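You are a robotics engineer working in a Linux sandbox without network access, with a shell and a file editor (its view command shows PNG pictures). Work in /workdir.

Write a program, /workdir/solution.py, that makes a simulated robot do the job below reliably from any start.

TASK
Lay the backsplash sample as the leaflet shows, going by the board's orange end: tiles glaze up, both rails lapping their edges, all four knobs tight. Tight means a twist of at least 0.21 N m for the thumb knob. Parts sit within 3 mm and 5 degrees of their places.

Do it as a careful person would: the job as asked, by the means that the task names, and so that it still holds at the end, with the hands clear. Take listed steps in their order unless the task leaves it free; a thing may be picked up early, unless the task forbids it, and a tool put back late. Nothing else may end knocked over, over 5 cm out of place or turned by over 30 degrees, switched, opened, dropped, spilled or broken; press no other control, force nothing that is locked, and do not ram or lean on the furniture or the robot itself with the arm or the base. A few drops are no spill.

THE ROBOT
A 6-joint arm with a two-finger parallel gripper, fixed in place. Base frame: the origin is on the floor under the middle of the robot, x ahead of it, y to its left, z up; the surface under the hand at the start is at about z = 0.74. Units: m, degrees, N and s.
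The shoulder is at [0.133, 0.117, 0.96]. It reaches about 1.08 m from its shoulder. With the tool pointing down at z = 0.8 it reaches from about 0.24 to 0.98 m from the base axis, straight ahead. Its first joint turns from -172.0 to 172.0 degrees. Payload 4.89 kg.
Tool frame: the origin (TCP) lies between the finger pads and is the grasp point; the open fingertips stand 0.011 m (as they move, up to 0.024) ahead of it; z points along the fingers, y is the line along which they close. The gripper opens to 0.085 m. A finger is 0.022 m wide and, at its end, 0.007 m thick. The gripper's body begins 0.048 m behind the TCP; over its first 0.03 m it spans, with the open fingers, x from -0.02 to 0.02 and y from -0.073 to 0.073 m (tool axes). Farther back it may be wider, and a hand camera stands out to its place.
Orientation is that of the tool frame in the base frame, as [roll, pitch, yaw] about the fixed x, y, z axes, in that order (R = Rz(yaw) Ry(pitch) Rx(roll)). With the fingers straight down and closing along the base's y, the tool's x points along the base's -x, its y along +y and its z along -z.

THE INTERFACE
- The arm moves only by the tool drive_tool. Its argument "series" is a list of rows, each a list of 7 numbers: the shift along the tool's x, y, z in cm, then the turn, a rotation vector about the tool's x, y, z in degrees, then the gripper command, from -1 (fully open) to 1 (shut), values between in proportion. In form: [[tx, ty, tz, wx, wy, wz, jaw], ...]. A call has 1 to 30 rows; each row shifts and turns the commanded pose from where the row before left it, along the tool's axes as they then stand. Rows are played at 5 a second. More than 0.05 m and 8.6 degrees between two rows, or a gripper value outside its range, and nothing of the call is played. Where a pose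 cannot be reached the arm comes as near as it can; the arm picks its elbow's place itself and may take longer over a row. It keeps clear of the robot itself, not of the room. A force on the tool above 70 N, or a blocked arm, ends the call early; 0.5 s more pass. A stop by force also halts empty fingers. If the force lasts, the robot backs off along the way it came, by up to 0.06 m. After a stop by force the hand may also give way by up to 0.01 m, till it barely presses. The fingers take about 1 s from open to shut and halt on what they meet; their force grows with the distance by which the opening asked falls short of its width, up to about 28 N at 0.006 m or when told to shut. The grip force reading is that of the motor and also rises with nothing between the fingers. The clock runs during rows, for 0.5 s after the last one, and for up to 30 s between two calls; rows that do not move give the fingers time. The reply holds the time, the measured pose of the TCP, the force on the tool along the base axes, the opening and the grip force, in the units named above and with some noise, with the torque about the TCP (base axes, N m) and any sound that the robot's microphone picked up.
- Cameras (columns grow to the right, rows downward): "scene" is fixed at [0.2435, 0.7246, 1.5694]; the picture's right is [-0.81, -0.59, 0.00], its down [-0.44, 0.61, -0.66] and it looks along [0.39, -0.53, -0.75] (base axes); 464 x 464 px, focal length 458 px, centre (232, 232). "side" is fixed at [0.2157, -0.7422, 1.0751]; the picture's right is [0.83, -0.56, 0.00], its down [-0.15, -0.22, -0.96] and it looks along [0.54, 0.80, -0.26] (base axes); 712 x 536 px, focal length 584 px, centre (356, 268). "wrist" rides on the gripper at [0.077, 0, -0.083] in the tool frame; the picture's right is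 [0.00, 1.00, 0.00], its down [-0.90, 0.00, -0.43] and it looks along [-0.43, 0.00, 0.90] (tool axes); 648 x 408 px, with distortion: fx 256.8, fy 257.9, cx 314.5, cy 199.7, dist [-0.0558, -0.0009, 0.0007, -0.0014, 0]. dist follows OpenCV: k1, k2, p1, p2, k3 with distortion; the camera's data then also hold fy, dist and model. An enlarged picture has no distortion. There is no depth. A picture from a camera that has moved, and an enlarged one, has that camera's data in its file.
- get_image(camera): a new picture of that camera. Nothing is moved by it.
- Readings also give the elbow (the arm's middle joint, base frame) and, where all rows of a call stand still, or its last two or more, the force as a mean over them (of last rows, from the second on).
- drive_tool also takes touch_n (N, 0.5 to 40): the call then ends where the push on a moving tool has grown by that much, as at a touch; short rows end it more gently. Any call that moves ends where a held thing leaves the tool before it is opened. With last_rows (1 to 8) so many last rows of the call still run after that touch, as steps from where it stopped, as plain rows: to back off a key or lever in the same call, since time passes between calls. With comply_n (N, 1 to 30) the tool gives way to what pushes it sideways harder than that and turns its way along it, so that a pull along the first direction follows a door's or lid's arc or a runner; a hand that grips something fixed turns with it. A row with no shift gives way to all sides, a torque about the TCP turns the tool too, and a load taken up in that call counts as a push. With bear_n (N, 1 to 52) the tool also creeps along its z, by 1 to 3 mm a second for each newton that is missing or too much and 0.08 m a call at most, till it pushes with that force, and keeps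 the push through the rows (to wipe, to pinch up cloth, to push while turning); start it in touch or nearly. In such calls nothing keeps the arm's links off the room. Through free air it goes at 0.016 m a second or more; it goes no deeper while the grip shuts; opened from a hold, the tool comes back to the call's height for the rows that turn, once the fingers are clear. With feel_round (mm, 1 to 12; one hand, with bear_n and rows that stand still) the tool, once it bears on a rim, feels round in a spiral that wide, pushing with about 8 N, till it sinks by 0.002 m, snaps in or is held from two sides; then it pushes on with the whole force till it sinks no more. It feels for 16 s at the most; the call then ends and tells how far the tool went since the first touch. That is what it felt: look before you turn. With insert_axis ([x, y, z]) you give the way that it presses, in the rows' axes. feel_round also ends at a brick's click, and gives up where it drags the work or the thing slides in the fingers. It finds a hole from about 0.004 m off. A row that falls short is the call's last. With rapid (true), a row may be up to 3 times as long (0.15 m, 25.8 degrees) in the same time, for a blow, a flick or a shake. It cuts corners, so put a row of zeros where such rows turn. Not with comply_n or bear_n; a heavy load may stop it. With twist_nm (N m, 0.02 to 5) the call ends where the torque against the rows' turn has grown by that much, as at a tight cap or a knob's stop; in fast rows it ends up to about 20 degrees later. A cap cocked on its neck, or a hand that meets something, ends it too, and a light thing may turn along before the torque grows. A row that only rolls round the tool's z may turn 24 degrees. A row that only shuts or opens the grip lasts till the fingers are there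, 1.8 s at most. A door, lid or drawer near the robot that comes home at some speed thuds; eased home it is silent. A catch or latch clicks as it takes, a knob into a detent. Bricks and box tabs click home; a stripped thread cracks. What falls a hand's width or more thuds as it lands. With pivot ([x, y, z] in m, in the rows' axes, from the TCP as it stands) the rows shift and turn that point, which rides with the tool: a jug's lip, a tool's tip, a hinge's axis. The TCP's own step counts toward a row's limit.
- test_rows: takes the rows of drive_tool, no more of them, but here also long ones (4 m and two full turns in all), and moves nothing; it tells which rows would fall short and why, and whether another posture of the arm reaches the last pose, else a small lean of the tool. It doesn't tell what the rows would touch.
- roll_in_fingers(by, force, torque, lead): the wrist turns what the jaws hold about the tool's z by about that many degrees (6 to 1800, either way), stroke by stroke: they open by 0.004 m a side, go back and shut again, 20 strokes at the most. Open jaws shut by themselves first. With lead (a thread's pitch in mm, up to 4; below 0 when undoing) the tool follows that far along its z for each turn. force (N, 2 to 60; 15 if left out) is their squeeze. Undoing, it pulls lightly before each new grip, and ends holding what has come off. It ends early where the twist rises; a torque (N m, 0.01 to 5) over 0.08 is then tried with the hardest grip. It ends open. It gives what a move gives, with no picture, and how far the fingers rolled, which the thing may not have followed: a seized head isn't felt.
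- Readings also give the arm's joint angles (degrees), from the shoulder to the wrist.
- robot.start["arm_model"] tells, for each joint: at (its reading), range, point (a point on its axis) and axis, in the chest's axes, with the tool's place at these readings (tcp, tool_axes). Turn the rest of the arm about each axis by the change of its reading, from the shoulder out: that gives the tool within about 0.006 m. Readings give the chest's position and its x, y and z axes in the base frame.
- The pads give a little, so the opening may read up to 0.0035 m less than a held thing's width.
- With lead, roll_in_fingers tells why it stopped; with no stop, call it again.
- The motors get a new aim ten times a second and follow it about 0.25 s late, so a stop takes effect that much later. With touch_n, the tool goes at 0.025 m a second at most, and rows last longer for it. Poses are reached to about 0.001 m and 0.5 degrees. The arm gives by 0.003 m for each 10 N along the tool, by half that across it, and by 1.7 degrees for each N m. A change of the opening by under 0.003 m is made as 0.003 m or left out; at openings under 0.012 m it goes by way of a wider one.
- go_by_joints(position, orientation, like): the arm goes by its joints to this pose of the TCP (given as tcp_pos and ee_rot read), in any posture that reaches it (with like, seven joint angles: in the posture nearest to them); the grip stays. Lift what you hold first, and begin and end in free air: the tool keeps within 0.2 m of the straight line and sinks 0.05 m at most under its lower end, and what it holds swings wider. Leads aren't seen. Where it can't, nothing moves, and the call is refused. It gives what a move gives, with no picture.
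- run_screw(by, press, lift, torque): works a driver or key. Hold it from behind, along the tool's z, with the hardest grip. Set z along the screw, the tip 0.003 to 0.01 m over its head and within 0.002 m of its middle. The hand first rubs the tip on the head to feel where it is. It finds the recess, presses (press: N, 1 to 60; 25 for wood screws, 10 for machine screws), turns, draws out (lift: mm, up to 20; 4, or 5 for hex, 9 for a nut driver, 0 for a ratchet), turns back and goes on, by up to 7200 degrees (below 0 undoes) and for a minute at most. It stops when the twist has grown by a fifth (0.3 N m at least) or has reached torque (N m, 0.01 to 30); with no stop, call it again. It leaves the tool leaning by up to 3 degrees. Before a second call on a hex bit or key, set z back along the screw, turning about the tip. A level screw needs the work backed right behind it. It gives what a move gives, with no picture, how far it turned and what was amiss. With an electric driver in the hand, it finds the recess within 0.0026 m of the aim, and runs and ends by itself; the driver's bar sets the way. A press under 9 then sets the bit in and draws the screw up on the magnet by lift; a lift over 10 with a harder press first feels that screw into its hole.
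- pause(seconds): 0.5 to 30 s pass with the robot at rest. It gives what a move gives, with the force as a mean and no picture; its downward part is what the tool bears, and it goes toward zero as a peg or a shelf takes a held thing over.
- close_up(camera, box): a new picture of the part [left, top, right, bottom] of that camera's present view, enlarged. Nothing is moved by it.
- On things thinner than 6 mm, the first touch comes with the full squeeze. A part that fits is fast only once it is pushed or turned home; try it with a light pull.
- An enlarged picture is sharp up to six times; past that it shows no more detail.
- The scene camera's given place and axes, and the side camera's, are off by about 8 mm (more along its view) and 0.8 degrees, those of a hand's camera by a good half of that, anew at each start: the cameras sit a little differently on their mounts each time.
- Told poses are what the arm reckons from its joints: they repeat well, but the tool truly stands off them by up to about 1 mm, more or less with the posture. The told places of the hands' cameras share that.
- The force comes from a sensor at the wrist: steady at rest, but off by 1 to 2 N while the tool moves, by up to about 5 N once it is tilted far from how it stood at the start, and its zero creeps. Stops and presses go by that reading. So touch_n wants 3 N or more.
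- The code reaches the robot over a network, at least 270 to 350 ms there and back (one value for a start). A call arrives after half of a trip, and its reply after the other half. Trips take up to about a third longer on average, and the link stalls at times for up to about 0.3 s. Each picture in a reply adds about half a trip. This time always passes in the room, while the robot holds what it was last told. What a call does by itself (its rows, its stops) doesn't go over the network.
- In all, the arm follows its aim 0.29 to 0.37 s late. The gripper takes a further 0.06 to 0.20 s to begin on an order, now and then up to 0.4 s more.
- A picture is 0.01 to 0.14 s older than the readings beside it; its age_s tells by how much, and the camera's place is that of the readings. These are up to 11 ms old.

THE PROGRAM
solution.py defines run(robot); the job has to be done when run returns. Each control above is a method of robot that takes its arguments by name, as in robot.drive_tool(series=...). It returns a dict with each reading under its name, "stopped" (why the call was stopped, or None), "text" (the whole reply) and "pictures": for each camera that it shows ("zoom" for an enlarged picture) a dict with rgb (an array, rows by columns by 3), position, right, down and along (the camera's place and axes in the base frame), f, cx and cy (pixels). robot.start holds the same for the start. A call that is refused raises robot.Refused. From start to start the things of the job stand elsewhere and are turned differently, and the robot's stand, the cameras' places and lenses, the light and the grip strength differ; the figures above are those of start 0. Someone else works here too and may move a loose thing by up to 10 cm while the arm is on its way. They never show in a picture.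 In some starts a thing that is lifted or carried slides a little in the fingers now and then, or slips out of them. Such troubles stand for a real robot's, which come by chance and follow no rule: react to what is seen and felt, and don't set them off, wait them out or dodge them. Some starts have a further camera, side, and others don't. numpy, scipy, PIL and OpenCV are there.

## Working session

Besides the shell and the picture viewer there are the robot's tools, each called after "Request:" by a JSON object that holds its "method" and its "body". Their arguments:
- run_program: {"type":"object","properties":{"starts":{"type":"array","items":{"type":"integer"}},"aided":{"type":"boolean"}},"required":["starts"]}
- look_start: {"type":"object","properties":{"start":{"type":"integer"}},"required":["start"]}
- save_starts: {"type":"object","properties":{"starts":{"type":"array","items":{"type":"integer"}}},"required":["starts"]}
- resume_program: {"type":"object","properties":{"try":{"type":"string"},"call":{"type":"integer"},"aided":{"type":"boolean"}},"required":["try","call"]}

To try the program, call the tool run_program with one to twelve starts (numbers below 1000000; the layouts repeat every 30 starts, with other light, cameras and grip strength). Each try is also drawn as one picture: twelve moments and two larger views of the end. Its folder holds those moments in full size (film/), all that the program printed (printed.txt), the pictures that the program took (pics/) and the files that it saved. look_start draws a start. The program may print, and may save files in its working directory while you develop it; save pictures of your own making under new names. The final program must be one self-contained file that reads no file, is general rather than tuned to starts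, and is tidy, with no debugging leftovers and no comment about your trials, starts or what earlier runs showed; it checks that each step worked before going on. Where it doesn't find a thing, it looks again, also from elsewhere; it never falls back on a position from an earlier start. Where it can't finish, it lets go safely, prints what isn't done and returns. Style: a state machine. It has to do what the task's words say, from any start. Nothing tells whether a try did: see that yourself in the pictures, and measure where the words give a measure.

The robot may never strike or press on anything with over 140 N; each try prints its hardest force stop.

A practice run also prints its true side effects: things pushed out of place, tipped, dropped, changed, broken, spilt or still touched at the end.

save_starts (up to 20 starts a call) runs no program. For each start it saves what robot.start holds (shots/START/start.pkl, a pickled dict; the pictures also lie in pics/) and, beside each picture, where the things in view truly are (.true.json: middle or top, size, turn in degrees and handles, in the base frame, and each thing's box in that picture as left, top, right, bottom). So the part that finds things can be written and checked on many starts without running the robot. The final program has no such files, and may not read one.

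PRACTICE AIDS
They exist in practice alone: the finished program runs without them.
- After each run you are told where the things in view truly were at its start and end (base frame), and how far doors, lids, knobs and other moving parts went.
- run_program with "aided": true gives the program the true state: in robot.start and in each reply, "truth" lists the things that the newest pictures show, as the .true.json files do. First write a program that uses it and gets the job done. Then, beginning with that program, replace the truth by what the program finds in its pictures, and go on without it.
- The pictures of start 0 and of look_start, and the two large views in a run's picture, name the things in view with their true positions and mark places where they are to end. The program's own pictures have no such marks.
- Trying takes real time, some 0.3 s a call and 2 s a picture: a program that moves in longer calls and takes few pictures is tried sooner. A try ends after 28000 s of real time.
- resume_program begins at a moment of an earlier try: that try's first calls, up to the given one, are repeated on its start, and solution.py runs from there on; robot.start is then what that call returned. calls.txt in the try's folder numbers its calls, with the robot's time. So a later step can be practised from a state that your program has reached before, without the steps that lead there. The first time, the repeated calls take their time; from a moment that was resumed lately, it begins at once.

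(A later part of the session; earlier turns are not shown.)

```bash
cd /workdir && wc -l src/*.py && cat src/a_head.py src/b_vision.py
```

```text
  269 src/a_head.py
  369 src/b_vision.py
  169 src/c_map.py
  171 src/d_arm.py
  288 src/e_table.py
  179 src/f_hand.py
  426 src/g_job.py
 1871 total
"""Lays the backsplash sample: tiles into their pockets, rails over the studs, knobs tight.

The work is a state machine (class Job). Everything is found with the wrist camera: a survey from
above maps the table, and edge fits in close pictures give the poses that are gripped and laid.
Lengths are in metres and angles in degrees, in the base frame unless a name says otherwise.
"""
import itertools
from collections import Counter, namedtuple

import cv2
import numpy as np
from scipy.ndimage import gaussian_filter1d
from scipy.spatial.transform import Rotation

# ---------------------------------------------------------------------------------------------
# The kit. The board's frame lies on its floor, in the middle of the ribs; x points away from the
# orange end. A part's frame lies in the middle of its top; x runs along it, a rail's lip is at +y.
# ---------------------------------------------------------------------------------------------

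TABLE_Z = 0.740
BOARD_X, BOARD_Y, BOARD_THICK, BOARD_ROUND = (-0.2028, 0.1828), 0.112, 0.020, 0.001
ORANGE_X = -0.190
RIB_WIDTH, RIB_HEIGHT = 0.003, 0.004
RIBS = [((-0.1755, y), (0.1755, y)) for y in (-0.0825, 0.0825)] + [
    ((side * x0, y0), (side * x1, y1)) for side in (-1, 1) for x0, y0, x1, y1 in (
        (0.0105, -0.0825, 0.0105, 0.0825), (0.1755, -0.0825, 0.1755, 0.0825),
        (0.0655, -0.0275, 0.0655, 0.0825), (0.1205, -0.0825, 0.1205, 0.0275),
        (0.0655, 0.0275, 0.1755, 0.0275), (0.0105, -0.0275, 0.1205, -0.0275))]
STUDS = [(x, y) for y in (-0.0975, 0.0975) for x in (-0.130, 0.130)]
STUD_RADIUS, STUD_HEIGHT = 0.004, 0.028

SIZE = {"liner": (0.160, 0.016, 0.013), "blue": (0.050, 0.050, 0.013),
        "green": (0.105, 0.050, 0.013), "white": (0.105, 0.050, 0.013),
        "rail": (0.340, 0.034, 0.017), "knob": (0.0295, 0.0295, 0.017)}
TILES = ("liner", "blue", "green", "white")
SAME_AFTER = {"knob": 15, "blue": 90, "liner": 180, "green": 180, "white": 180, "rail": 360}  # turns
GLAZE_DEPTH, GLAZE_ROUND = 0.008, 0.0025
RAIL_HOLES, RAIL_HOLE_RADIUS = ((-0.130, -0.0055), (0.130, -0.0055)), 0.005
RAIL_LIP_WIDTH, RAIL_LIP_THICK = 0.011, 0.004
KNOB_BORE_RADIUS, KNOB_COLLAR_RADIUS, KNOB_GRIP_HEIGHT = 0.0042, 0.0095, 0.012

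# The leaflet's steps, in its order: what goes where on the board, and how it is turned.
Slot = namedtuple("Slot", "kind x y angle")
SLOTS = [Slot("liner", 0.0, 0.0, 90), Slot("blue", -0.093, 0.0, 0), Slot("blue", 0.093, 0.0, 0),
         Slot("green", -0.1205, 0.055, 0), Slot("green", -0.0655, -0.055, 0),
         Slot("green", 0.038, 0.0275, 90), Slot("green", 0.148, -0.0275, 90),
         Slot("white", -0.038, 0.0275, 90), Slot("white", -0.148, -0.0275, 90),
         Slot("white", 0.1205, 0.055, 0), Slot("white", 0.0655, -0.055, 0),
         Slot("rail", 0.0, 0.092, 180), Slot("rail", 0.0, -0.092, 0),
         *[Slot("knob", x, y, 0) for x, y in STUDS]]

LEAFLET_HALF_WIDTH, LEAFLET_DEPTH, LEAFLET_HEIGHT, LEAFLET_SLOPE = 0.21, 0.18, 0.27, 62


class Trouble(Exception):
    """A step went otherwise than planned; the job looks at the table afresh."""


# ---------------------------------------------------------------------------------------------
# Geometry
# ---------------------------------------------------------------------------------------------

UP = np.array([0.0, 0.0, 1.0])
UPRIGHT = np.eye(3)
FAN = np.stack([np.cos(np.radians(np.arange(0, 360, 0.5))),
                np.sin(np.radians(np.arange(0, 360, 0.5)))], axis=1)


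def rotation(vector):
    return Rotation.from_rotvec(vector, degrees=True).as_matrix()


def rotation_vector(matrix):
    return Rotation.from_matrix(matrix).as_rotvec(degrees=True)


def about_z(angle):
    return rotation([0.0, 0.0, angle])


def heading(angle):
    return about_z(angle)[:, 0]


def angle_of(vector):
    return float(np.degrees(np.arctan2(vector[1], vector[0])))


def wrap(angle, period=360):
    return (angle + period / 2) % period - period / 2


def unit(vectors):
    return vectors / np.maximum(np.linalg.norm(vectors, axis=-1, keepdims=True), 1e-12)


def lattice(*axes):
    return np.array(list(itertools.product(*axes)), float)


def ring(radius, z, count=24):
    return np.column_stack([radius * FAN[::len(FAN) // count], np.full(count, z)])


def gap(moving, fixed, shifts=((0.0, 0.0),), swept=False):
    """Distance in plan between two convex point sets, for each shift (or sweep) of the first."""
    room = (FAN @ fixed[:, :2].T).min(axis=1) - (FAN @ moving[:, :2].T).max(axis=1)
    advance = np.asarray(shifts)[:, :2] @ FAN.T
    return (room - (np.maximum(advance, 0) if swept else advance)).max(axis=1)


def below(points, z):
    """What is lower than z of a convex point set."""
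    low, high = points[points[:, 2] < z][:, None], points[points[:, 2] >= z][None]
    cuts = low + (high - low) * ((z - low[..., 2:]) / (high - low)[..., 2:])
    return np.vstack([low[:, 0], cuts.reshape(-1, 3)])


class Frame:
    """A rigid pose: origin p and axes R."""

    def __init__(self, p, R):
        self.p, self.R = np.array(p, float), np.array(R, float)

    def __matmul__(self, other):
        return Frame(self.outer(other.p), self.R @ other.R)

    def inverse(self):
        return Frame(-self.R.T @ self.p, self.R.T)

    def outer(self, points):
        return np.asarray(points) @ self.R.T + self.p

    def inner(self, points):
        return (np.asarray(points) - self.p) @ self.R

    def nudged(self, shift, turn=(0.0, 0.0, 0.0)):
        """The frame shifted along and turned about its own axes."""
        return self @ Frame(shift, rotation(turn))

    @property
    def angle(self):
        return angle_of(self.R[:, 0])

    @property
    def slant(self):
        return float(np.degrees(np.arccos(min(1.0, abs(self.R[2, 2])))))


def level(x, y, z, angle=0.0):
    return Frame([x, y, z], about_z(angle))


def body_of(kind):
    """Corner points of a part, in its own frame."""
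    length, width, height = SIZE[kind]
    if kind == "knob":
        return np.vstack([ring(width / 2, z) for z in (0.0, -height)])
    return lattice((-length / 2, length / 2), (-width / 2, width / 2), (0.0, -height))


def attitude_of(up):
    """Axes, in a part's frame, of the face that looks most nearly this way: z out of it, x along it."""
    axis = np.argmax(abs(up))
    normal, along = np.sign(up[axis]) * np.eye(3)[axis], np.eye(3)[2 if axis == 0 else 0]
    return np.column_stack([along, np.cross(normal, along), normal])


def attitudes_of(kind):
    """The ways that a part may lie after a fall, upright first."""
    sides = {"knob": (90,), "rail": (90,), "liner": (90, 270)}.get(kind, ())
    return [attitude_of(up) for up in (UP, -UP, *map(heading, sides))]


def upper_face(kind, attitude):
    """Frame and size of the block that the fingers can grip of a part lying in this attitude."""
    length, width, height = SIZE[kind]
    lip = RAIL_LIP_WIDTH if kind == "rail" and attitude[2, 2] < 1 else 0.0
    block = lattice((-length / 2, length / 2), (-width / 2, width / 2 - lip),
                    (0.0, -KNOB_GRIP_HEIGHT if kind == "knob" else -height)) @ attitude
    return Frame(attitude @ [*block.mean(axis=0)[:2], block[:, 2].max()], attitude), np.ptp(block, axis=0)


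class Part:
    def __init__(self, kind, frame):
        self.kind, self.frame = kind, frame
        self.measured = False  # whether the frame is known well enough to grip the part

    @property
    def body(self):
        return self.frame.outer(body_of(self.kind))

    @property
    def attitude(self):
        return attitude_of(self.frame.R[2])

    @property
    def upright(self):
        return self.attitude[2, 2] > 0

    @property
    def top(self):
        return self.frame @ upper_face(self.kind, self.attitude)[0]


def resting(kind, attitude, x, y, floor, angle):
    """A part that lies in an attitude on a level floor, with the middle of its upper face at x, y."""
    frame = level(x, y, 0.0, angle) @ upper_face(kind, attitude)[0].inverse()
    return Part(kind, Frame(frame.p + (floor - frame.outer(body_of(kind))[:, 2].min()) * UP, frame.R))


def seat_of(slot):
    """The pose of a laid part in the board's frame."""
    under = SIZE["rail"][2] if slot.kind == "knob" else 0.0
    return level(slot.x, slot.y, under + SIZE[slot.kind][2], slot.angle)


BOARD_BODY = lattice(BOARD_X, (-BOARD_Y, BOARD_Y), (0.0, -BOARD_THICK))
STUD_BODIES = [np.vstack([ring(STUD_RADIUS, z, 8) for z in (0.0, STUD_HEIGHT)]) + [x, y, 0.0]
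               for x, y in STUDS]
LEAFLET_BODY = np.vstack([
    lattice((0.0, LEAFLET_DEPTH), (-LEAFLET_HALF_WIDTH, LEAFLET_HALF_WIDTH), (0.0,)),
    lattice((LEAFLET_HEIGHT / np.tan(np.radians(LEAFLET_SLOPE)), LEAFLET_DEPTH),
            (-LEAFLET_HALF_WIDTH, LEAFLET_HALF_WIDTH), (LEAFLET_HEIGHT,))])


def leaflet_distance(leaflet, points):
    """How far the nearest point is from the leaflet's stand (frame: middle of its foot, x back)."""
    x, y, z = leaflet.inner(points).T
    slope = np.radians(LEAFLET_SLOPE)
    return float(np.max([z * np.cos(slope) - x * np.sin(slope), x - LEAFLET_DEPTH,
                         abs(y) - LEAFLET_HALF_WIDTH, z - LEAFLET_HEIGHT], axis=0).min())


# ---------------------------------------------------------------------------------------------
# The hand's shape, in the tool's frame
# ---------------------------------------------------------------------------------------------

WIDE_OPEN = 0.085
FINGER_HALF_WIDTH, PAD_THICK, FINGER_THICK = 0.011, 0.007, 0.014


def tip_ahead(opening):
    """How far the fingertips stand ahead of the TCP."""
    return float(np.interp(opening, [0.0, 0.0172, 0.0304, 0.0512, 0.0685, 0.0853],
                           [0.0239, 0.0242, 0.0233, 0.0206, 0.0166, 0.0107]))


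def finger_bodies(opening):
    inner, tip, across = opening / 2, tip_ahead(opening), (-FINGER_HALF_WIDTH, FINGER_HALF_WIDTH)
    finger = np.vstack([lattice(across, (inner, inner + PAD_THICK), (tip,)),
                        lattice(across, (inner, inner + FINGER_THICK), (tip - 0.003, tip - 0.04))])
    return [finger, finger * [1, -1, 1]]


def gripper_bodies(opening):
    inner, tip = opening / 2, tip_ahead(opening)
    link = np.vstack([lattice((-0.02, 0.02), (inner, inner + 0.033), (tip - 0.040,)),
                      lattice((-0.02, 0.02), (0.009, 0.073), (-0.072,))])
    palm = lattice((-0.02, 0.02), (-0.04, 0.04), (-0.047, -0.072))
    return [*finger_bodies(opening), link, link * [1, -1, 1], palm]


CAMERA_AND_WRIST = np.vstack([lattice((0.055, 0.11), (-0.025, 0.025), (-0.06, -0.125)),
                              lattice((-0.065,), (-0.025, 0.025), (-0.095, -0.15)),
                              *[ring(0.048, z, 12) for z in (-0.08, -0.13, -0.18)],
                              *[ring(0.065, z, 12) for z in (-0.21, -0.26, -0.31)]])


# ---------------------------------------------------------------------------------------------
# Pictures and edge fits
# ---------------------------------------------------------------------------------------------

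Edges = namedtuple("Edges", "points along outward step weight")
Found = namedtuple("Found", "points across offsets weight strength slack")
Fit = namedtuple("Fit", "frame support")
Piece = namedtuple("Piece", "normals offsets rounding warm points along faces weight")

# The colour step to be expected across an edge, going outward, as weights on light, warmth and green.
ANY_STEP, DARKER, BRIGHTER = (0.0, 0.0, 0.0), (-2.0, 0.0, 0.0), (2.0, 0.0, 0.0)
REDDER, WARMER = (0.0, 0.8, -0.7), (0.0, 1.0, 0.0)
BLOOM = 0.0002  # by this much a shiny edge seems to stand out
EDGE_NOISE = 0.00015
LYING = (0.006, 0.006, 1e-5, 1e-3, 1e-3, 8.0)  # how far a fit may stray: on the level, or in all ways
ANYHOW = (0.006, 0.006, 0.006, 8.0, 8.0, 8.0)
CONVINCING, PLAUSIBLE = 0.7, 0.55
SEEMS_HIGHER = {"blue": 0.0015, "green": 0.0011, "white": 0.0005, "knob": 0.0006}  # in a fit with free height
COLOUR_AXES = np.array([[0.2, 0.2, 0.2], [1.0, 0.0, -1.0], [-0.6, 1.2, -0.6]], np.float32)


def light_and_hue(rgb):
    """Light, warmth and green of colours; the latter two hardly change with shade."""
    hue = 130 * np.log(rgb + 20) @ COLOUR_AXES[1:].T
    return np.concatenate([rgb @ COLOUR_AXES[:1].T, hue], axis=-1)


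class View:
    """A wrist picture, with the tool's pose and the camera's mount correction."""

    def __init__(self, picture, tool, opening, mount):
        self.rgb = picture["rgb"].astype(np.float32)
        axes = np.stack([picture["right"], picture["down"], picture["along"]], axis=1)
        self.told = Frame(picture["position"], Rotation.from_matrix(axes).as_matrix())
        self.focal, self.centre = picture["f"], np.array([picture["cx"], picture["cy"]]) - 0.5
        self.tool, self.opening = tool, opening
        self.remount(mount)

    def remount(self, mount):
        self.eye = self.told @ mount

    def project(self, points):
        local = self.eye.inner(points)
        pixels = local[..., :2] / np.maximum(local[..., 2:], 1e-3) * self.focal + self.centre
        return np.clip(pixels, -2e4, 2e4).astype(np.float32)

    def sample(self, points, image=None):
        image = self.rgb if image is None else image
        return cv2.remap(image, self.project(points), None, cv2.INTER_LINEAR)

    def clear_mask(self, bodies=(), hand_margin=0.0015):
        """1 where neither the gripper nor one of the bodies is in the way."""
        mask = np.ones(self.rgb.shape[:2], np.float32)
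        hand = [self.tool.outer(body) for body in gripper_bodies(self.opening)]
        for group, margin in ((hand, int(hand_margin / 0.1 * self.focal)), (bodies, 1)):
            for body in group:
                hull = cv2.convexHull(np.round(self.project(body)).astype(np.int32))
                cv2.fillConvexPoly(mask, hull, 0)
                cv2.polylines(mask, [hull], True, 0, 2 * margin + 1)
        return mask


def straight_edge(start, end, outward, step, weight=1.0, pitch=0.003):
    start, end = np.asarray(start, float), np.asarray(end, float)
    count = max(2, int(np.linalg.norm(end - start) / pitch))
    return Edges(np.linspace(start, end, count), *[np.tile(value, (count, 1)) for value in
                                                   (unit(end - start), outward, step)],
                 np.full(count, weight / count))


def round_edge(centre, radius, step, weight=1.0, count=36):
    outward = ring(1.0, 0.0, count)
    return Edges(centre + radius * outward, np.cross(UP, outward), outward,
                 np.tile(step, (count, 1)), np.full(count, weight / count))


def joined(tables):
    return type(tables[0])(*[np.concatenate(column) for column in zip(*tables)])


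def chosen(edges, keep):
    return Edges(*[column[keep] for column in edges])


def block_edges(xs, ys, eye, rounding, depth, far_step, near_step, near_weight, inset):
    """Outline of a block: the top's rounded edge where a side is hidden, else a line on the side."""
< truncated lines 365-388 >
...ys, eye, GLAZE_ROUND, GLAZE_DEPTH, ANY_STEP, REDDER, clay_shows, 0.003))
    if kind == "rail":
        holes = [round_edge([x, y, 0.0], RAIL_HOLE_RADIUS - BLOOM, BRIGHTER, 2.0) for x, y in RAIL_HOLES]
        return joined(block_edges(xs, ys, eye, 0.0, 0.0, ANY_STEP, ANY_STEP, 0.5, 0.002) + holes)
    rim = round_edge(np.zeros(3), width / 2, BRIGHTER, 2.0, 72)
    facing = rim.outward @ eye > width / 2
    rim.points[facing, 2] = -KNOB_GRIP_HEIGHT
    rim.weight[facing] *= 0.3
    return joined([rim, round_edge(np.zeros(3), KNOB_BORE_RADIUS, ANY_STEP, 2.0)])


def prism(outline, top, bottom, rounding=0.0, warm=False):
    """A convex piece of a part: its faces, and points along its edges with the two faces at each."""
    upper, lower = [np.column_stack([outline[:, :2], np.full(len(outline), z)]) for z in (top, bottom)]
    ahead = np.roll(upper, -1, axis=0) - upper
    sides, rows = unit(np.cross(ahead, UP)), []
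    for i, side in enumerate(sides):
        for start, span, other in ((upper[i], ahead[i], UP), (lower[i], ahead[i], -UP),
                                   (upper[i], lower[i] - upper[i], sides[i - 1])):
            length = np.linalg.norm(span)
            count = int(np.clip(length / 0.004, 1, 24))
            rows += [(start + (k + 0.5) / count * span, span / length, (side, other), length ** 0.7 / count)
                     for k in range(count)]
    return Piece(np.vstack([sides, UP, -UP]), np.append(np.sum(sides * upper, axis=1), [top, -bottom]),
                 rounding, warm, *map(np.array, zip(*rows)))


def pieces_of(kind):
    """A part as convex pieces; clay and brass are warm in colour."""
    length, width, height = SIZE[kind]
    if kind == "knob":
        return [prism(ring(width / 2, 0.0, 16), 0.0, -KNOB_GRIP_HEIGHT),
                prism(ring(KNOB_COLLAR_RADIUS, 0.0, 16), -KNOB_GRIP_HEIGHT, -height, warm=True)]
    outline = np.array([(-1, -1), (1, -1), (1, 1), (-1, 1)]) * [length / 2, width / 2]
    if kind == "rail":
        crease = width / 2 - RAIL_LIP_WIDTH
        return [prism(np.minimum(outline, [length, crease]), 0.0, -height),
                prism(np.maximum(outline, [-length, crease]), 0.0, -RAIL_LIP_THICK)]
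    return [prism(outline, 0.0, -GLAZE_DEPTH, GLAZE_ROUND / 2), prism(outline, -GLAZE_DEPTH, -height, warm=True)]


PIECES = {kind: pieces_of(kind) for kind in SIZE}
HOLES = {"rail": (RAIL_HOLES, RAIL_HOLE_RADIUS), "knob": (((0.0, 0.0),), KNOB_BORE_RADIUS)}


def encloses(kind, points):
    """Whether any of the points, in a part's frame, lies within its stuff."""
    holes, radius = HOLES.get(kind, ((), 0.0))
    for hole in holes:
        points = points[np.linalg.norm(points[:, :2] - hole, axis=1) > radius]
    return any((points @ piece.normals.T < piece.offsets).all(axis=1).any() for piece in PIECES[kind])


def in_sight(points, eye, piece):
    """For each point, whether its line to the eye passes the piece by."""
    room, speed = piece.offsets - points @ piece.normals.T, unit(eye - points) @ piece.normals.T
    meets = room / np.where(speed == 0, 1e-9, speed)
    enters = np.where(speed < 0, meets, 0.0).max(axis=1).clip(0)
    return np.where(speed >= 0, meets, np.inf).min(axis=1) < enters + 0.0005


def solid_edges(kind, eye):
    """The edges of a part that show from an eye on any side of it, in the part's frame."""
    edges = []
    for piece, other in itertools.permutations(PIECES[kind]):
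        rays, corner = unit(eye - piece.points), piece.faces.sum(axis=1)
        facing = (np.einsum("nc,nfc->nf", rays, piece.faces) > 0).sum(axis=1)
        outward = unit(np.cross(piece.along, rays))
        outward *= np.sign(np.sum(outward * corner, axis=1, keepdims=True))
        crease = (facing == 2) & (np.linalg.norm(corner, axis=1) < 1.5) & (piece.rounding == 0)
        edges.append(chosen(Edges(piece.points + piece.rounding * (outward - corner), piece.along, outward,
                                  np.zeros_like(outward), piece.weight * np.where(crease, 0.3, 1.0)),
                            ((facing == 1) | crease) & in_sight(piece.points, eye, other)))
    holes, radius = HOLES.get(kind, ((), 0.0))
    z = 0.0 if eye[2] > 0 else -SIZE[kind][2]
    return joined(edges + [round_edge([x, y, z], radius, ANY_STEP, 0.1, 12) for x, y in holes
                           if abs(unit(eye - [x, y, z])[2]) > 0.4])


def board_edges(eye):
    """The ribs' edges and the board's outline as they show from the eye, in the board's frame."""
    edges = block_edges(BOARD_X, (-BOARD_Y, BOARD_Y), eye, BOARD_ROUND, BOARD_THICK,
                        WARMER, WARMER, 0.2, 0.01)
    edges = [chosen(edge, (edge.points[:, 0] > ORANGE_X) | (abs(edge.points[:, 1]) > 0.06)) for edge in edges]
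    for start, end in RIBS:
        start, end = np.array([*start, RIB_HEIGHT]), np.array([*end, RIB_HEIGHT])
        along = unit(end - start)
        for outward in (np.cross(along, UP), np.cross(UP, along)):
            hidden_side = (eye - start) @ outward < RIB_WIDTH / 2
            shift = outward * RIB_WIDTH / 2
            edges.append(straight_edge(start + 0.005 * along + shift, end - 0.005 * along + shift,
                                       outward, DARKER, 1.0 if hidden_side else 0.3, 0.004))
    return joined(edges)


def measure_edges(view, mask, frame, edges, reach):
    """Seeks each visible edge point across its edge, up to reach from where the frame puts it."""
    points, along = frame.outer(edges.points), edges.along @ frame.R.T
    across = unit(np.cross(along, points - view.eye.p))
    across *= np.sign(np.sum(across * (edges.outward @ frame.R.T), axis=1, keepdims=True))
    nearby = points[:, None] + np.array([-0.001, 0.0, 0.001])[:, None] * across[:, None]
    seen = view.sample(nearby, mask).min(axis=1) > 0.99
    if not seen.any():
        return Found(points[seen], across[seen], *np.zeros((4, 0)))
    points, along, across, edges = points[seen], along[seen], across[seen], chosen(edges, seen)

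    distance = view.eye.inner(points)[:, 2]
    pitch = float(np.median(distance)) / view.focal / 2
    half = int(reach / pitch) + 2
    offsets = np.arange(-half - 5, half + 6) * pitch
    probes = points[:, None] + offsets[:, None] * across[:, None]
    profile = np.mean([view.sample(probes + k * pitch * along[:, None]) for k in (-2, 0, 2)], axis=0)
    slope = gaussian_filter1d(light_and_hue(profile), 1.8, axis=1, order=1)[:, 5:-5]
    response = np.where(edges.step.any(axis=1)[:, None], np.einsum("nsc,nc->ns", slope, edges.step),
                        np.linalg.norm(slope, axis=2))
    response *= view.sample(probes[:, 5:-5], mask) > 0.99
    before, middle, after = response[:, :-2], response[:, 1:-1], response[:, 2:]
    offsets = offsets[6:-6]
    peaks = middle * ((middle >= before) & (middle > after))
    rows, best = np.arange(len(points)), np.argmax(peaks * np.exp(-0.5 * (offsets / reach) ** 2), axis=1)
    before, middle, after = before[rows, best], middle[rows, best], after[rows, best]
    found = offsets[best] + pitch * np.clip(
        0.5 * (after - before) / np.maximum(2 * middle - before - after, 1e-6), -1, 1)
    return Found(points, across, found, edges.weight, np.clip((peaks[rows, best] - 0.7) / 1.5, 0, 1),
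                 np.clip(distance / 0.13, 1.0, 1.7))


def motion_rows(frame, found):
    """How a shift and a turn of the frame move the edge points across their edges."""
    across = found.across @ frame.R
    return np.hstack([across, np.radians(np.cross(frame.inner(found.points), across))])


def robust_step(rows, found, spread, drift, scale):
    """Least-squares step that sheds outliers; spread and drift are the prior's width and offset."""
    step = np.zeros(rows.shape[1])
    for tolerance in scale * np.array([1.0, 0.7, 0.5, 0.4, 0.4]):
        misfit = (found.offsets - rows @ step) / (tolerance * found.slack)
        trust = found.weight * found.strength / (1 + misfit ** 2) ** 2 / (EDGE_NOISE * found.slack) ** 2
        step = np.linalg.solve(rows.T @ (trust[:, None] * rows) + np.diag(1 / spread ** 2),
                               rows.T @ (trust * found.offsets) - drift / spread ** 2)
    in_place = (found.strength > 0.1) & (abs(found.offsets - rows @ step) < 0.0006 * found.slack)
    return step, float(np.average(in_place, weights=found.weight))


def fit_edges(views, model, guess, spread, reach, covers=()):
    """Fits a model's pose to its edges in the views.

    spread says how far the pose may stray from the guess, along and about each of its axes.
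    The fit's support is the share of the visible edges that were found in their place.
    """
    masks = [view.clear_mask(covers) for view in views]
    frame, spread = guess, np.array(spread, float)
    for span in (reach, reach, (reach + 0.0012) / 2, (reach + 0.0036) / 4, 0.0012, 0.0012):
        found = joined([measure_edges(view, mask, frame, model(frame.inner(view.eye.p)), span)
                        for view, mask in zip(views, masks)])
        if len(found.points) < 10:
            return Fit(guess, 0.0)
        moved = guess.inverse() @ frame
        step, support = robust_step(motion_rows(frame, found), found, spread,
                                    np.concatenate([moved.p, rotation_vector(moved.R)]), span)
        frame = frame.nudged(step[:3], step[3:])
    return Fit(frame, support)


def fit_part(views, kind, guess, spread, reach, covers=()):
    """Fits a part's pose; the spread is along and about the axes of its upper face."""
    part = Part(kind, guess)
    edges_of = part_edges if part.upright else solid_edges
    spread = (np.reshape(spread, (2, 3)) @ abs(part.attitude).T).ravel()
    return fit_edges(views, lambda eye: edges_of(kind, eye), guess, spread, reach, covers)


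def best_fit(views, part, covers):
    """The best of the fits that start from several turns of a roughly known part that lies flat."""
    turns = {"knob": (0,), "rail": (0, 180), "blue": (0, 15, -15)}.get(part.kind, (0, 5, -5))
    fits = [fit_part(views, part.kind, part.frame.nudged(np.zeros(3), turn * UP), LYING, reach, covers)
            for turn in turns for reach in (0.005, 0.011)]
    return max([fit_part(views, part.kind, fit.frame, LYING, 0.003, covers) for fit in fits],
               key=lambda fit: fit.support)


def right_way_up(views, kind, frame):
    """The share of a part's visible surface that is warm or not, as it should be in this pose."""
    agrees = []
    for view, (piece, other) in itertools.product(views, itertools.permutations(PIECES[kind])):
        eye = frame.inner(view.eye.p)
        points = (piece.points[:, None] - 0.002 * piece.faces[:, ::-1]).reshape(-1, 3)
        shown = np.sum(unit(eye - points) * piece.faces.reshape(-1, 3), axis=1) > 0.5
        points = frame.outer(points[shown & in_sight(points, eye, other)])[None]
        if points.size:
            red, green, blue = view.sample(points)[view.sample(points, view.clear_mask()) > 0.99].T
            agrees += list((red - blue > 0.12 * (red + green + blue)) == piece.warm)
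    return float(np.mean(agrees)) if agrees else 0.0


def search_pose(views, part, table):
    """The best fit near a roughly known place, with the part on any face, at any height and slant."""
    kind, place, found = part.kind, part.top, [Fit(part.frame, 0.0)]
    tilts = [np.zeros(3)] + [side * min(20, 2 / size) * axis for side in (1, -1)
                             for size, axis in zip(SIZE[kind], np.eye(3)[1::-1]) if size > 0.04]

    def fitted(frames, reaches):
        fits = [fit_edges(views, lambda eye: solid_edges(kind, eye), frame, ANYHOW, reach)
                for frame in frames for reach in reaches]
        return sorted((fit for fit in fits if table.admits(Part(kind, fit.frame))), key=lambda fit: -fit.support)

    ways = [(attitude, turn) for attitude in attitudes_of(kind) for turn in range(0, 360, {
        "rail": 180, "knob": 360 if attitude[2, 2] else 45}.get(kind, 360))]
    for attitude, turn in ways:
        guesses = [resting(kind, attitude, *place.p[:2], table.z + rise, place.angle + turn)
                   for rise in np.arange(0, 0.05, 0.011)]
        rough = fitted([guess.top.nudged(np.zeros(3), tilt) @ guess.top.inverse() @ guess.frame
                        for guess in guesses for tilt in tilts], (0.009,))[:5]
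        rough.append(fit_part(views, kind, guesses[0].frame, LYING, 0.009))
        found += [Fit(frame, support * right_way_up(views, kind, frame))
                  for frame, support in fitted([fit.frame for fit in rough], (0.003, 0.006))]
    best = max(found, key=lambda fit: fit.support + 0.1 * Part(kind, fit.frame).upright)
    return Fit(refined(views, Part(kind, best.frame), table.z), best.support)


def refined(views, part, table_z):
    """A closer fit of a part's pose; one that is all but at rest on the table is set on it."""
    kind = part.kind
    if kind == "knob":
        part = Part(kind, part.frame.nudged(np.zeros(3), angle_of(part.frame.R[2]) * UP))
    part = Part(kind, fit_part(views, kind, part.frame, ANYHOW, 0.002).frame)
    part.frame.p[2] -= SEEMS_HIGHER.get(kind, 0.0) * part.upright
    at_rest = resting(kind, part.attitude, *part.top.p[:2], table_z, part.top.angle)
    if part.top.p[2] - at_rest.top.p[2] < 0.0035:
        return fit_part(views, kind, at_rest.frame, LYING, 0.003).frame
    return part.frame


def has_colour(views, kind, frame):
    """Whether a tile's top has the colour of its kind; highlights may whiten much of it."""
    if kind not in ("blue", "green", "white") or not Part(kind, frame).upright:
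        return True
    face = frame.outer(lattice(*[np.linspace(-0.45, 0.45, 12) * size for size in SIZE[kind][:2]], (0.0,)))[None]
    red, green, blue = np.vstack([view.sample(face)[view.sample(face, view.clear_mask()) > 0.99] for view in views]).T
    shares = {"blue": np.mean(blue > 1.25 * red), "green": np.mean((green > 1.12 * red) & (green > 1.08 * blue))}
    return shares[kind] > 0.1 if kind in shares else max(shares.values()) < 0.1


def fit_mount(views, board, mount):
    """Fits the board's pose and the camera's mount together, to views from several sides."""
    spread = np.array([0.01, 0.01, 1e-6, 1e-4, 1e-4, 2.0, 0.01, 0.01, 0.01, 1.0, 1.0, 1.0])
    for span in (0.016, 0.012, 0.008, 0.004, 0.002, 0.0012, 0.0012):
        finds, rows = [], []
        for view in views:
            view.remount(mount)
            mask = view.clear_mask([board.outer(stud) for stud in STUD_BODIES])
            finds.append(measure_edges(view, mask, board, board_edges(board.inner(view.eye.p)), span))
            rows.append(np.hstack([motion_rows(board, finds[-1]), -motion_rows(view.eye, finds[-1])]))
        drift = np.concatenate([np.zeros(6), mount.p, rotation_vector(mount.R)])
        step, support = robust_step(np.vstack(rows), joined(finds), spread, drift, span)
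        board, mount = board.nudged(step[:3], step[3:6]), mount.nudged(step[6:9], step[9:])
    return Fit(board, support), mount
```

```bash
cd /workdir && cat src/c_map.py src/d_arm.py
```

```text
# ---------------------------------------------------------------------------------------------
# The map of the table
# ---------------------------------------------------------------------------------------------

TABLE_COLOUR = np.array([150.0, 116.0, 84.0], np.float32)
MAP_CORNER, MAP_SHAPE, MAP_PITCH = np.array([0.30, -0.80]), (500, 880), 0.002


def ramp(values, low, high):
    return np.clip((values - low) / (high - low), 0, 1).astype(np.float32)


def largest_patch(mask):
    count, labels, stats, _ = cv2.connectedComponentsWithStats(mask.astype(np.uint8))
    return labels == 1 + np.argmax(stats[1:, cv2.CC_STAT_AREA]) if count > 1 else mask > 0


def cells_under(points):
    """Marks the map's cells under a convex point set."""
    corners = np.rint((points[:, :2] - MAP_CORNER) / MAP_PITCH)[:, ::-1].astype(np.int32)
    return cv2.fillConvexPoly(np.zeros(MAP_SHAPE, np.uint8), cv2.convexHull(np.ascontiguousarray(corners)), 1)


class Mosaic:
    """The views seen from straight above on the plane at height z, sorted into colours.

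    Each cell takes the median of the views, which rids it of the glaze's highlights.
    """

    def __init__(self, views, z, covers=()):
        cells = np.moveaxis(np.indices(MAP_SHAPE), 0, -1) * MAP_PITCH + MAP_CORNER
        points = np.dstack([cells, np.full(MAP_SHAPE, z)])
        colours, weights = [], []
        for view in views:
            colour = view.sample(points)
            steepness = unit(view.eye.p - points)[..., 2]
            seen = (view.sample(points, view.clear_mask(covers, 0.006)) > 0.99) & (steepness > 0.5)
            red, green, blue = np.moveaxis(colour, -1, 0)
            wood = seen & (red - blue > 0.25 * red) & (abs(green - (red + blue) / 2) < 0.2 * (red - blue))
            if wood.sum() > 2000:
                colours.append(colour * TABLE_COLOUR / np.median(colour[wood], axis=0))
                weights.append((seen * steepness ** 4).astype(np.float32))
        if not colours:
            raise Trouble("the table doesn't show in the pictures")
        colours, weights = np.array(colours), np.array(weights)
        order = np.argsort(colours.sum(axis=-1), axis=0)
        piled = np.cumsum(np.take_along_axis(weights, order, axis=0), axis=0)
        median = np.take_along_axis(order, (piled < piled[-1] / 2).sum(axis=0)[None], axis=0)
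        self.colour = np.take_along_axis(colours, median[..., None], axis=0)[0]
        self.colour[piled[-1] == 0] = 0
        self.like = {name: layer * (piled[-1] > 0) for name, layer in self.sorted_colours().items()}

    def sorted_colours(self):
        red, green, blue = np.moveaxis(self.colour, -1, 0)
        total = red + green + blue + 1
        light, warm, leafy = total / TABLE_COLOUR.sum(), (red - blue) / total, (green - red) / total
        grey = ramp(warm, 0.14, 0.09) * ramp(warm, -0.2, -0.12) * ramp(leafy, 0.08, 0.04)
        return {"table": ramp(abs(warm - 0.19), 0.06, 0.04) * ramp(abs(light - 1), 0.35, 0.25),
                "orange": ramp(warm, 0.27, 0.33) * ramp(light, 0.9, 1.0),
                "clay": ramp(abs(warm - 0.2), 0.08, 0.06) * ramp(light, 1.15, 1.3),
                "brass": ramp(warm, 0.08, 0.14) * ramp(warm + 2 * leafy, 0.01, 0.04),
                "green": ramp(leafy, 0.02, 0.06) * ramp((green - blue) / total, 0.0, 0.04),
                "blue": ramp(warm, -0.08, -0.16), "white": ramp(light, 1.35, 1.6) * grey,
                "rail": ramp(light, 0.85, 1.05) * grey, "grey": grey,
                "dark": ramp(light, 1.0, 0.8) * grey, "sheen": ramp(light, 1.5, 1.1) * grey}

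    @staticmethod
    def places(mask, stride=1):
        return np.argwhere(mask[::stride, ::stride]) * stride * MAP_PITCH + MAP_CORNER

    @staticmethod
    def look_up(layer, centres, angle, points):
        """The layer's values under the points, for each centre that they are laid out about."""
        places = centres[:, None] + np.asarray(points)[:, :2] @ about_z(angle)[:2, :2].T
        cells = np.rint((places - MAP_CORNER) / MAP_PITCH).astype(int)
        return layer[np.clip(cells[..., 0], 0, MAP_SHAPE[0] - 1), np.clip(cells[..., 1], 0, MAP_SHAPE[1] - 1)]

    def best_match(self, layer, centres, angles, inside, outside):
        """Score, centre and angle at which the layer is most present inside and absent outside."""
        best = (0.0, None, None)
        for angle in angles if len(centres) else ():
            scores = (self.look_up(layer, centres, angle, inside).mean(axis=1)
                      - self.look_up(layer, centres, angle, outside).mean(axis=1))
            if scores.max() > best[0]:
                best = (scores.max(), centres[np.argmax(scores)], angle)
        return best

    def table_outline(self, board):
        """Convex outline of the bare wood that reaches up to the board."""
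        wood = cv2.morphologyEx(np.uint8(self.like["table"] > 0.5), cv2.MORPH_OPEN, np.ones((15, 15)))
        labels = cv2.connectedComponents(wood)[1]
        around = cv2.dilate(cells_under(board.outer(BOARD_BODY)), np.ones((101, 101))) & wood
        if not around.any():
            raise Trouble("no table shows around the board")
        return cv2.convexHull(np.float32(self.places(np.isin(labels, labels[around > 0]))))[:, 0]

    def find_board(self):
        """Place and angle of the board, from its orange end and its outline; None if not seen."""
        orange = self.places(largest_patch(self.like["orange"] > 0.5))
        if len(orange) < 150:
            return None
        centres = orange.mean(axis=0) + lattice(*[np.arange(-0.012, 0.0121, 0.002)] * 2)
        outline = joined(block_edges(BOARD_X, (-BOARD_Y, BOARD_Y), UP, 0.0, 0.0, ANY_STEP, ANY_STEP, 1, 0.01))
        points, outward = outline.points[::2] - [ORANGE_X, 0, 0], outline.outward[::2]
        inside, outside = [np.vstack([points + side * width * outward for width in (0.003, 0.009)])
                           for side in (-1, 1)]
        solid = np.maximum(self.like["grey"], self.like["orange"])
        score, centre, angle = self.best_match(solid, centres, np.arange(0, 360, 1.0), inside, outside)
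        return (centre - ORANGE_X * heading(angle)[:2], angle) if score > 0.55 else None

    def find_leaflet(self):
        """Middle and facing of the leaflet's foot; None if not seen."""
        white = self.like["white"] > 0.5
        paper = white & largest_patch(cv2.dilate(np.uint8(white), np.ones((41, 1))))
        if paper.sum() * MAP_PITCH ** 2 < 0.02:
            return None
        rim = self.places(cv2.morphologyEx(np.uint8(paper), cv2.MORPH_GRADIENT, np.ones((3, 3))) > 0, 2)
        along = np.linspace(-1, 1, 41) * (LEAFLET_HALF_WIDTH - 0.008)
        beside = (-LEAFLET_HALF_WIDTH - 0.012, LEAFLET_HALF_WIDTH + 0.012)
        outside = np.vstack([lattice((-0.005,), along), lattice(np.linspace(0.004, 0.02, 5), beside)])
        score, centre, angle = self.best_match(np.float32(paper), rim, np.arange(-45, 46, 1.0),
                                               lattice((0.005, 0.012), along), outside)
        return (centre, angle) if score > 0.6 else None

    def looks_of(self, kind, attitude, on_board):
        """The layer that a part shows in: its own colour, and its underside's if it is upset."""
        layer = self.like[{"knob": "dark", "liner": "dark" if on_board else "sheen"}.get(kind, kind)]
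        if attitude[2, 2] > 0 or kind == "rail":
            return layer
        return np.minimum(1, layer + self.like["brass" if kind == "knob" else "clay"])

    def find_parts(self, kind, attitude, layer, allowed):
        """Score, x, y and angle of what has a part's outline in the layer, its middle on allowed cells."""
        length, width, _ = np.ptp(body_of(kind) @ attitude, axis=0)
        core = int(0.6 * width / MAP_PITCH)
        centres = self.places((cv2.blur(layer, (core, core)) > 0.55) & allowed, 1 if width < 0.03 else 2)
        if kind == "knob" and attitude[2, 2]:
            inside, angles = np.vstack([ring(0.007, 0.0, 8), ring(0.012, 0.0, 16)]), [0.0]
            sides = [round_edge(np.zeros(3), width / 2 + 0.002, ANY_STEP, count=24)]
        else:
            inside = lattice(np.linspace(-1, 1, 12) * (length / 2 - 0.004),
                             np.linspace(-1, 1, 4) * (width / 2 - 0.004))
            angles = np.arange(0, 90 if length == width else 180, 0.25 / length)
            sides = [chosen(side, np.linspace(0, len(side.points) - 1, 6).astype(int)) for side in block_edges(
                (-length / 2, length / 2), (-width / 2, width / 2), UP, 0, 0, ANY_STEP, ANY_STEP, 1, 0.004)]
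        outline, matches = joined(sides), []
        for angle in angles:
            fill = self.look_up(layer, centres, angle, inside).mean(axis=1)
            near = centres[fill > 0.7]
            within, beyond = [self.look_up(self.colour, near, angle, outline.points + reach * outline.outward)
                              for reach in (-0.004, 0.005)]
            contrast = np.linalg.norm((within - beyond) @ COLOUR_AXES.T, axis=-1)
            scores = fill[fill > 0.7] * np.mean(contrast / (contrast + 15), axis=1)
            matches += [(score, *centre, angle) for score, centre in zip(scores, near) if score > 0.48]
        found, matches = [], np.array(sorted(matches, reverse=True)).reshape(-1, 4)
        while len(matches):
            score, x, y, angle = matches[0]
            found.append((score, x, y, self.lip_side(x, y, angle) if kind == "rail" else angle))
            local = abs(level(x, y, 0.0, angle).inner(matches[:, 1:] * [1, 1, 0]))
            matches = matches[(local[:, 0] > length / 2 + 0.4 * width) | (local[:, 1] > 0.85 * width)]
        return found

    def lip_side(self, x, y, angle):
        """A rail's angle, turned so that its holes are where the picture is darkest."""
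        spots = [np.add(hole, (slide, 0)) for hole in RAIL_HOLES for slide in np.arange(-0.008, 0.009, 0.002)]
        return min((angle, angle + 180),
                   key=lambda turned: self.look_up(self.colour, np.array([[x, y]]), turned, spots).mean())


# ---------------------------------------------------------------------------------------------
# The arm
# ---------------------------------------------------------------------------------------------

STILL = Frame(np.zeros(3), np.eye(3))
FINGERS_DOWN = np.diag([-1.0, 1.0, -1.0])
SHOULDER = np.array([0.06, 0.0, 0.96])
ARM_FOLDED, ARM_LENGTH, ARM_SIDE_STEP, WRIST_STEP, HAND_LENGTH = 0.21, 0.811, 0.133, 0.0997, 0.242
WRIST_ROLL_LIMIT = 168
UPRIGHT_REACH = 0.910  # from the first joint's axis, with the fingers straight down
TOUCH_N = 3.5


def radius_of(points):
    return np.linalg.norm(np.asarray(points)[..., :2] - SHOULDER[:2], axis=-1)


def bearing_of(point):
    return angle_of(point - SHOULDER)


class Pose(Frame):
    """A pose of the tool. At yaw 0 the camera faces +x; lean is a rotation vector about x and y."""

    def __init__(self, p, yaw, lean=(0.0, 0.0)):
        self.yaw, self.lean = float(yaw), np.array(lean, float)[:2]
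        super().__init__(p, rotation([*self.lean, 0.0]) @ about_z(yaw) @ FINGERS_DOWN)

    def shifted(self, shift):
        return Pose(self.p + shift, self.yaw, self.lean)

    def toward(self, other, share):
        return Pose(self.p + share * (other.p - self.p), self.yaw + share * (other.yaw - self.yaw),
                    self.lean + share * (other.lean - self.lean))

    def steps_to(self, other, step):
        """Poses on the straight way to the other, with a gentle start and end."""
        turn = abs(other.yaw - self.yaw) + np.linalg.norm(other.lean - self.lean)
        count = max(1, int(np.ceil(np.linalg.norm(other.p - self.p) / step)), int(np.ceil(turn / 7.5)))
        shares = np.append(np.arange(count) + 0.5 if count > 2 else np.arange(1, count), count) / count
        return [self.toward(other, share) for share in shares]

    def wrist(self):
        """The first joint's angle, and the places of the wrist's hinge and of the forearm's end."""
        centre = self.p - HAND_LENGTH * self.R[:, 2]
        first = bearing_of(centre) - np.degrees(np.arcsin(min(1.0, ARM_SIDE_STEP / radius_of(centre))))
        side = heading(first + 90)
        hinge = centre - WRIST_STEP * unit(np.cross(self.R[:, 2], side))
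        return first, hinge, hinge - ARM_SIDE_STEP * side

    def within_reach(self):
        first, _, forearm = self.wrist()
        return (ARM_FOLDED <= np.linalg.norm(forearm - SHOULDER) <= ARM_LENGTH and radius_of(self.p) > 0.3
                and abs(self.yaw - first) <= WRIST_ROLL_LIMIT)


def pose_of(frame, yaw_near):
    """A frame of the tool as a pose, with the yaw that is nearest to the given one."""
    axis = np.cross(-UP, frame.R[:, 2])
    lean = unit(axis) * np.degrees(np.arcsin(min(1.0, np.linalg.norm(axis))))
    yaw = angle_of((rotation(-lean) @ frame.R @ FINGERS_DOWN)[:, 0])
    return Pose(frame.p, yaw_near + wrap(yaw - yaw_near), lean)


def leaning(lean, bearing):
    """The lean that swings the fingers out toward a bearing."""
    return -lean * heading(bearing + 90)


class Arm:
    """Drives the tool to poses. Rows are relative, so it keeps an estimate of the robot's aim."""

    def __init__(self, robot):
        self.robot, self.reading = robot, robot.start
        self.opening = WIDE_OPEN
        self.mount = STILL
        self.take_stock()

    @property
    def tool(self):
        return Frame(self.reading["tcp_pos"],
                     Rotation.from_euler("xyz", self.reading["ee_rot"], degrees=True).as_matrix())

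    @property
    def width(self):
        return self.reading["width"]

    def take_stock(self):
        """Takes the measured pose for the aim, after the robot has gone its own way."""
        joints = self.reading["joint angles"]
        self.aim = self.pose = pose_of(self.tool, joints[0] - joints[-1])

    def drive(self, steps, touch=None):
        """Plays the steps, one a row. Tells whether they ended at a touch."""
        jaw = float(np.clip(1 - 2 * self.opening / WIDE_OPEN, -1, 1))
        rows = [[*(100 * step.p).tolist(), *rotation_vector(step.R).tolist(), jaw] for step in steps]
        for first in range(0, len(rows), 30):
            try:
                self.reading = self.robot.drive_tool(series=rows[first:first + 30],
                                                     **({"touch_n": touch} if touch else {}))
            except self.robot.Refused as refusal:
                self.take_stock()
                raise Trouble(f"a move was refused: {refusal}")
            stopped = self.reading["stopped"] or next((key for key in self.reading if "out of reach" in key), None)
            if stopped:
                self.take_stock()
                if "as was asked" not in stopped:
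                    raise Trouble(stopped)
                return True
        return False

    def follow(self, poses, touch=None, pressing=False):
        """Goes through the poses. Tells whether it ended at a touch."""
        steps = [before.inverse() @ after for before, after in zip([self.aim, *poses], poses)]
        if self.drive([*steps, STILL], touch):
            self.pose = Pose(self.pose.p, poses[-1].yaw, poses[-1].lean)
            return True
        self.aim = self.pose = poses[-1]
        if not pressing:
            error = self.aim.inverse() @ self.tool
            self.aim = self.aim.nudged(0.6 * error.p, 0.6 * rotation_vector(error.R))
        return False

    def move(self, pose, step=0.035, touch=None, pressing=False):
        return self.follow(self.pose.steps_to(pose, step), touch, pressing)

    def is_at(self, pose, points, tolerance):
        error = self.tool.outer(points) - pose.outer(points)
        return np.linalg.norm(error[:, :2], axis=1).max() < tolerance and abs(error[:, 2].mean()) < 2 * tolerance

    def settle(self, pose, points, tolerance):
        """Hops up and back till these points of the tool are in place; small steps would stick."""
        for hop in range(12):
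            if self.is_at(pose, points, tolerance * 1.07 ** hop):
                break
            self.follow([pose.shifted(0.0025 * UP), pose])

    def feel_down(self, pose, beyond=0.007):
        """Goes down to meet something at the pose. Gives the touch's height over it, or None."""
        near = pose.shifted(0.005 * UP)
        touched = self.pose.p[2] > near.p[2] + 0.001 and self.move(near, 0.004, TOUCH_N + 1)
        if touched or self.move(pose.shifted(-beyond * UP), 0.001, TOUCH_N):
            return self.tool.p[2] - pose.p[2]
        return None

    def grip(self, opening):
        if opening != self.opening:
            self.opening = opening
            self.drive([STILL, STILL])

    def wait(self, seconds):
        self.drive([STILL] * round(5 * seconds))

    def roll(self, **options):
        try:
            self.reading = self.robot.roll_in_fingers(**options)
        except self.robot.Refused as refusal:
            raise Trouble(f"rolling was refused: {refusal}")
        self.opening = self.width
        self.take_stock()
        return self.reading

    def look(self, box):
        """A picture of this part of the wrist camera's view; a washed-out one is taken again."""
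        for _ in range(3):
            picture = self.robot.close_up(camera="wrist", box=list(box))["pictures"]["zoom"]
            if 35 < np.median(picture["rgb"]) < 235:
                break
        return View(picture, self.tool, self.width, self.mount)
```

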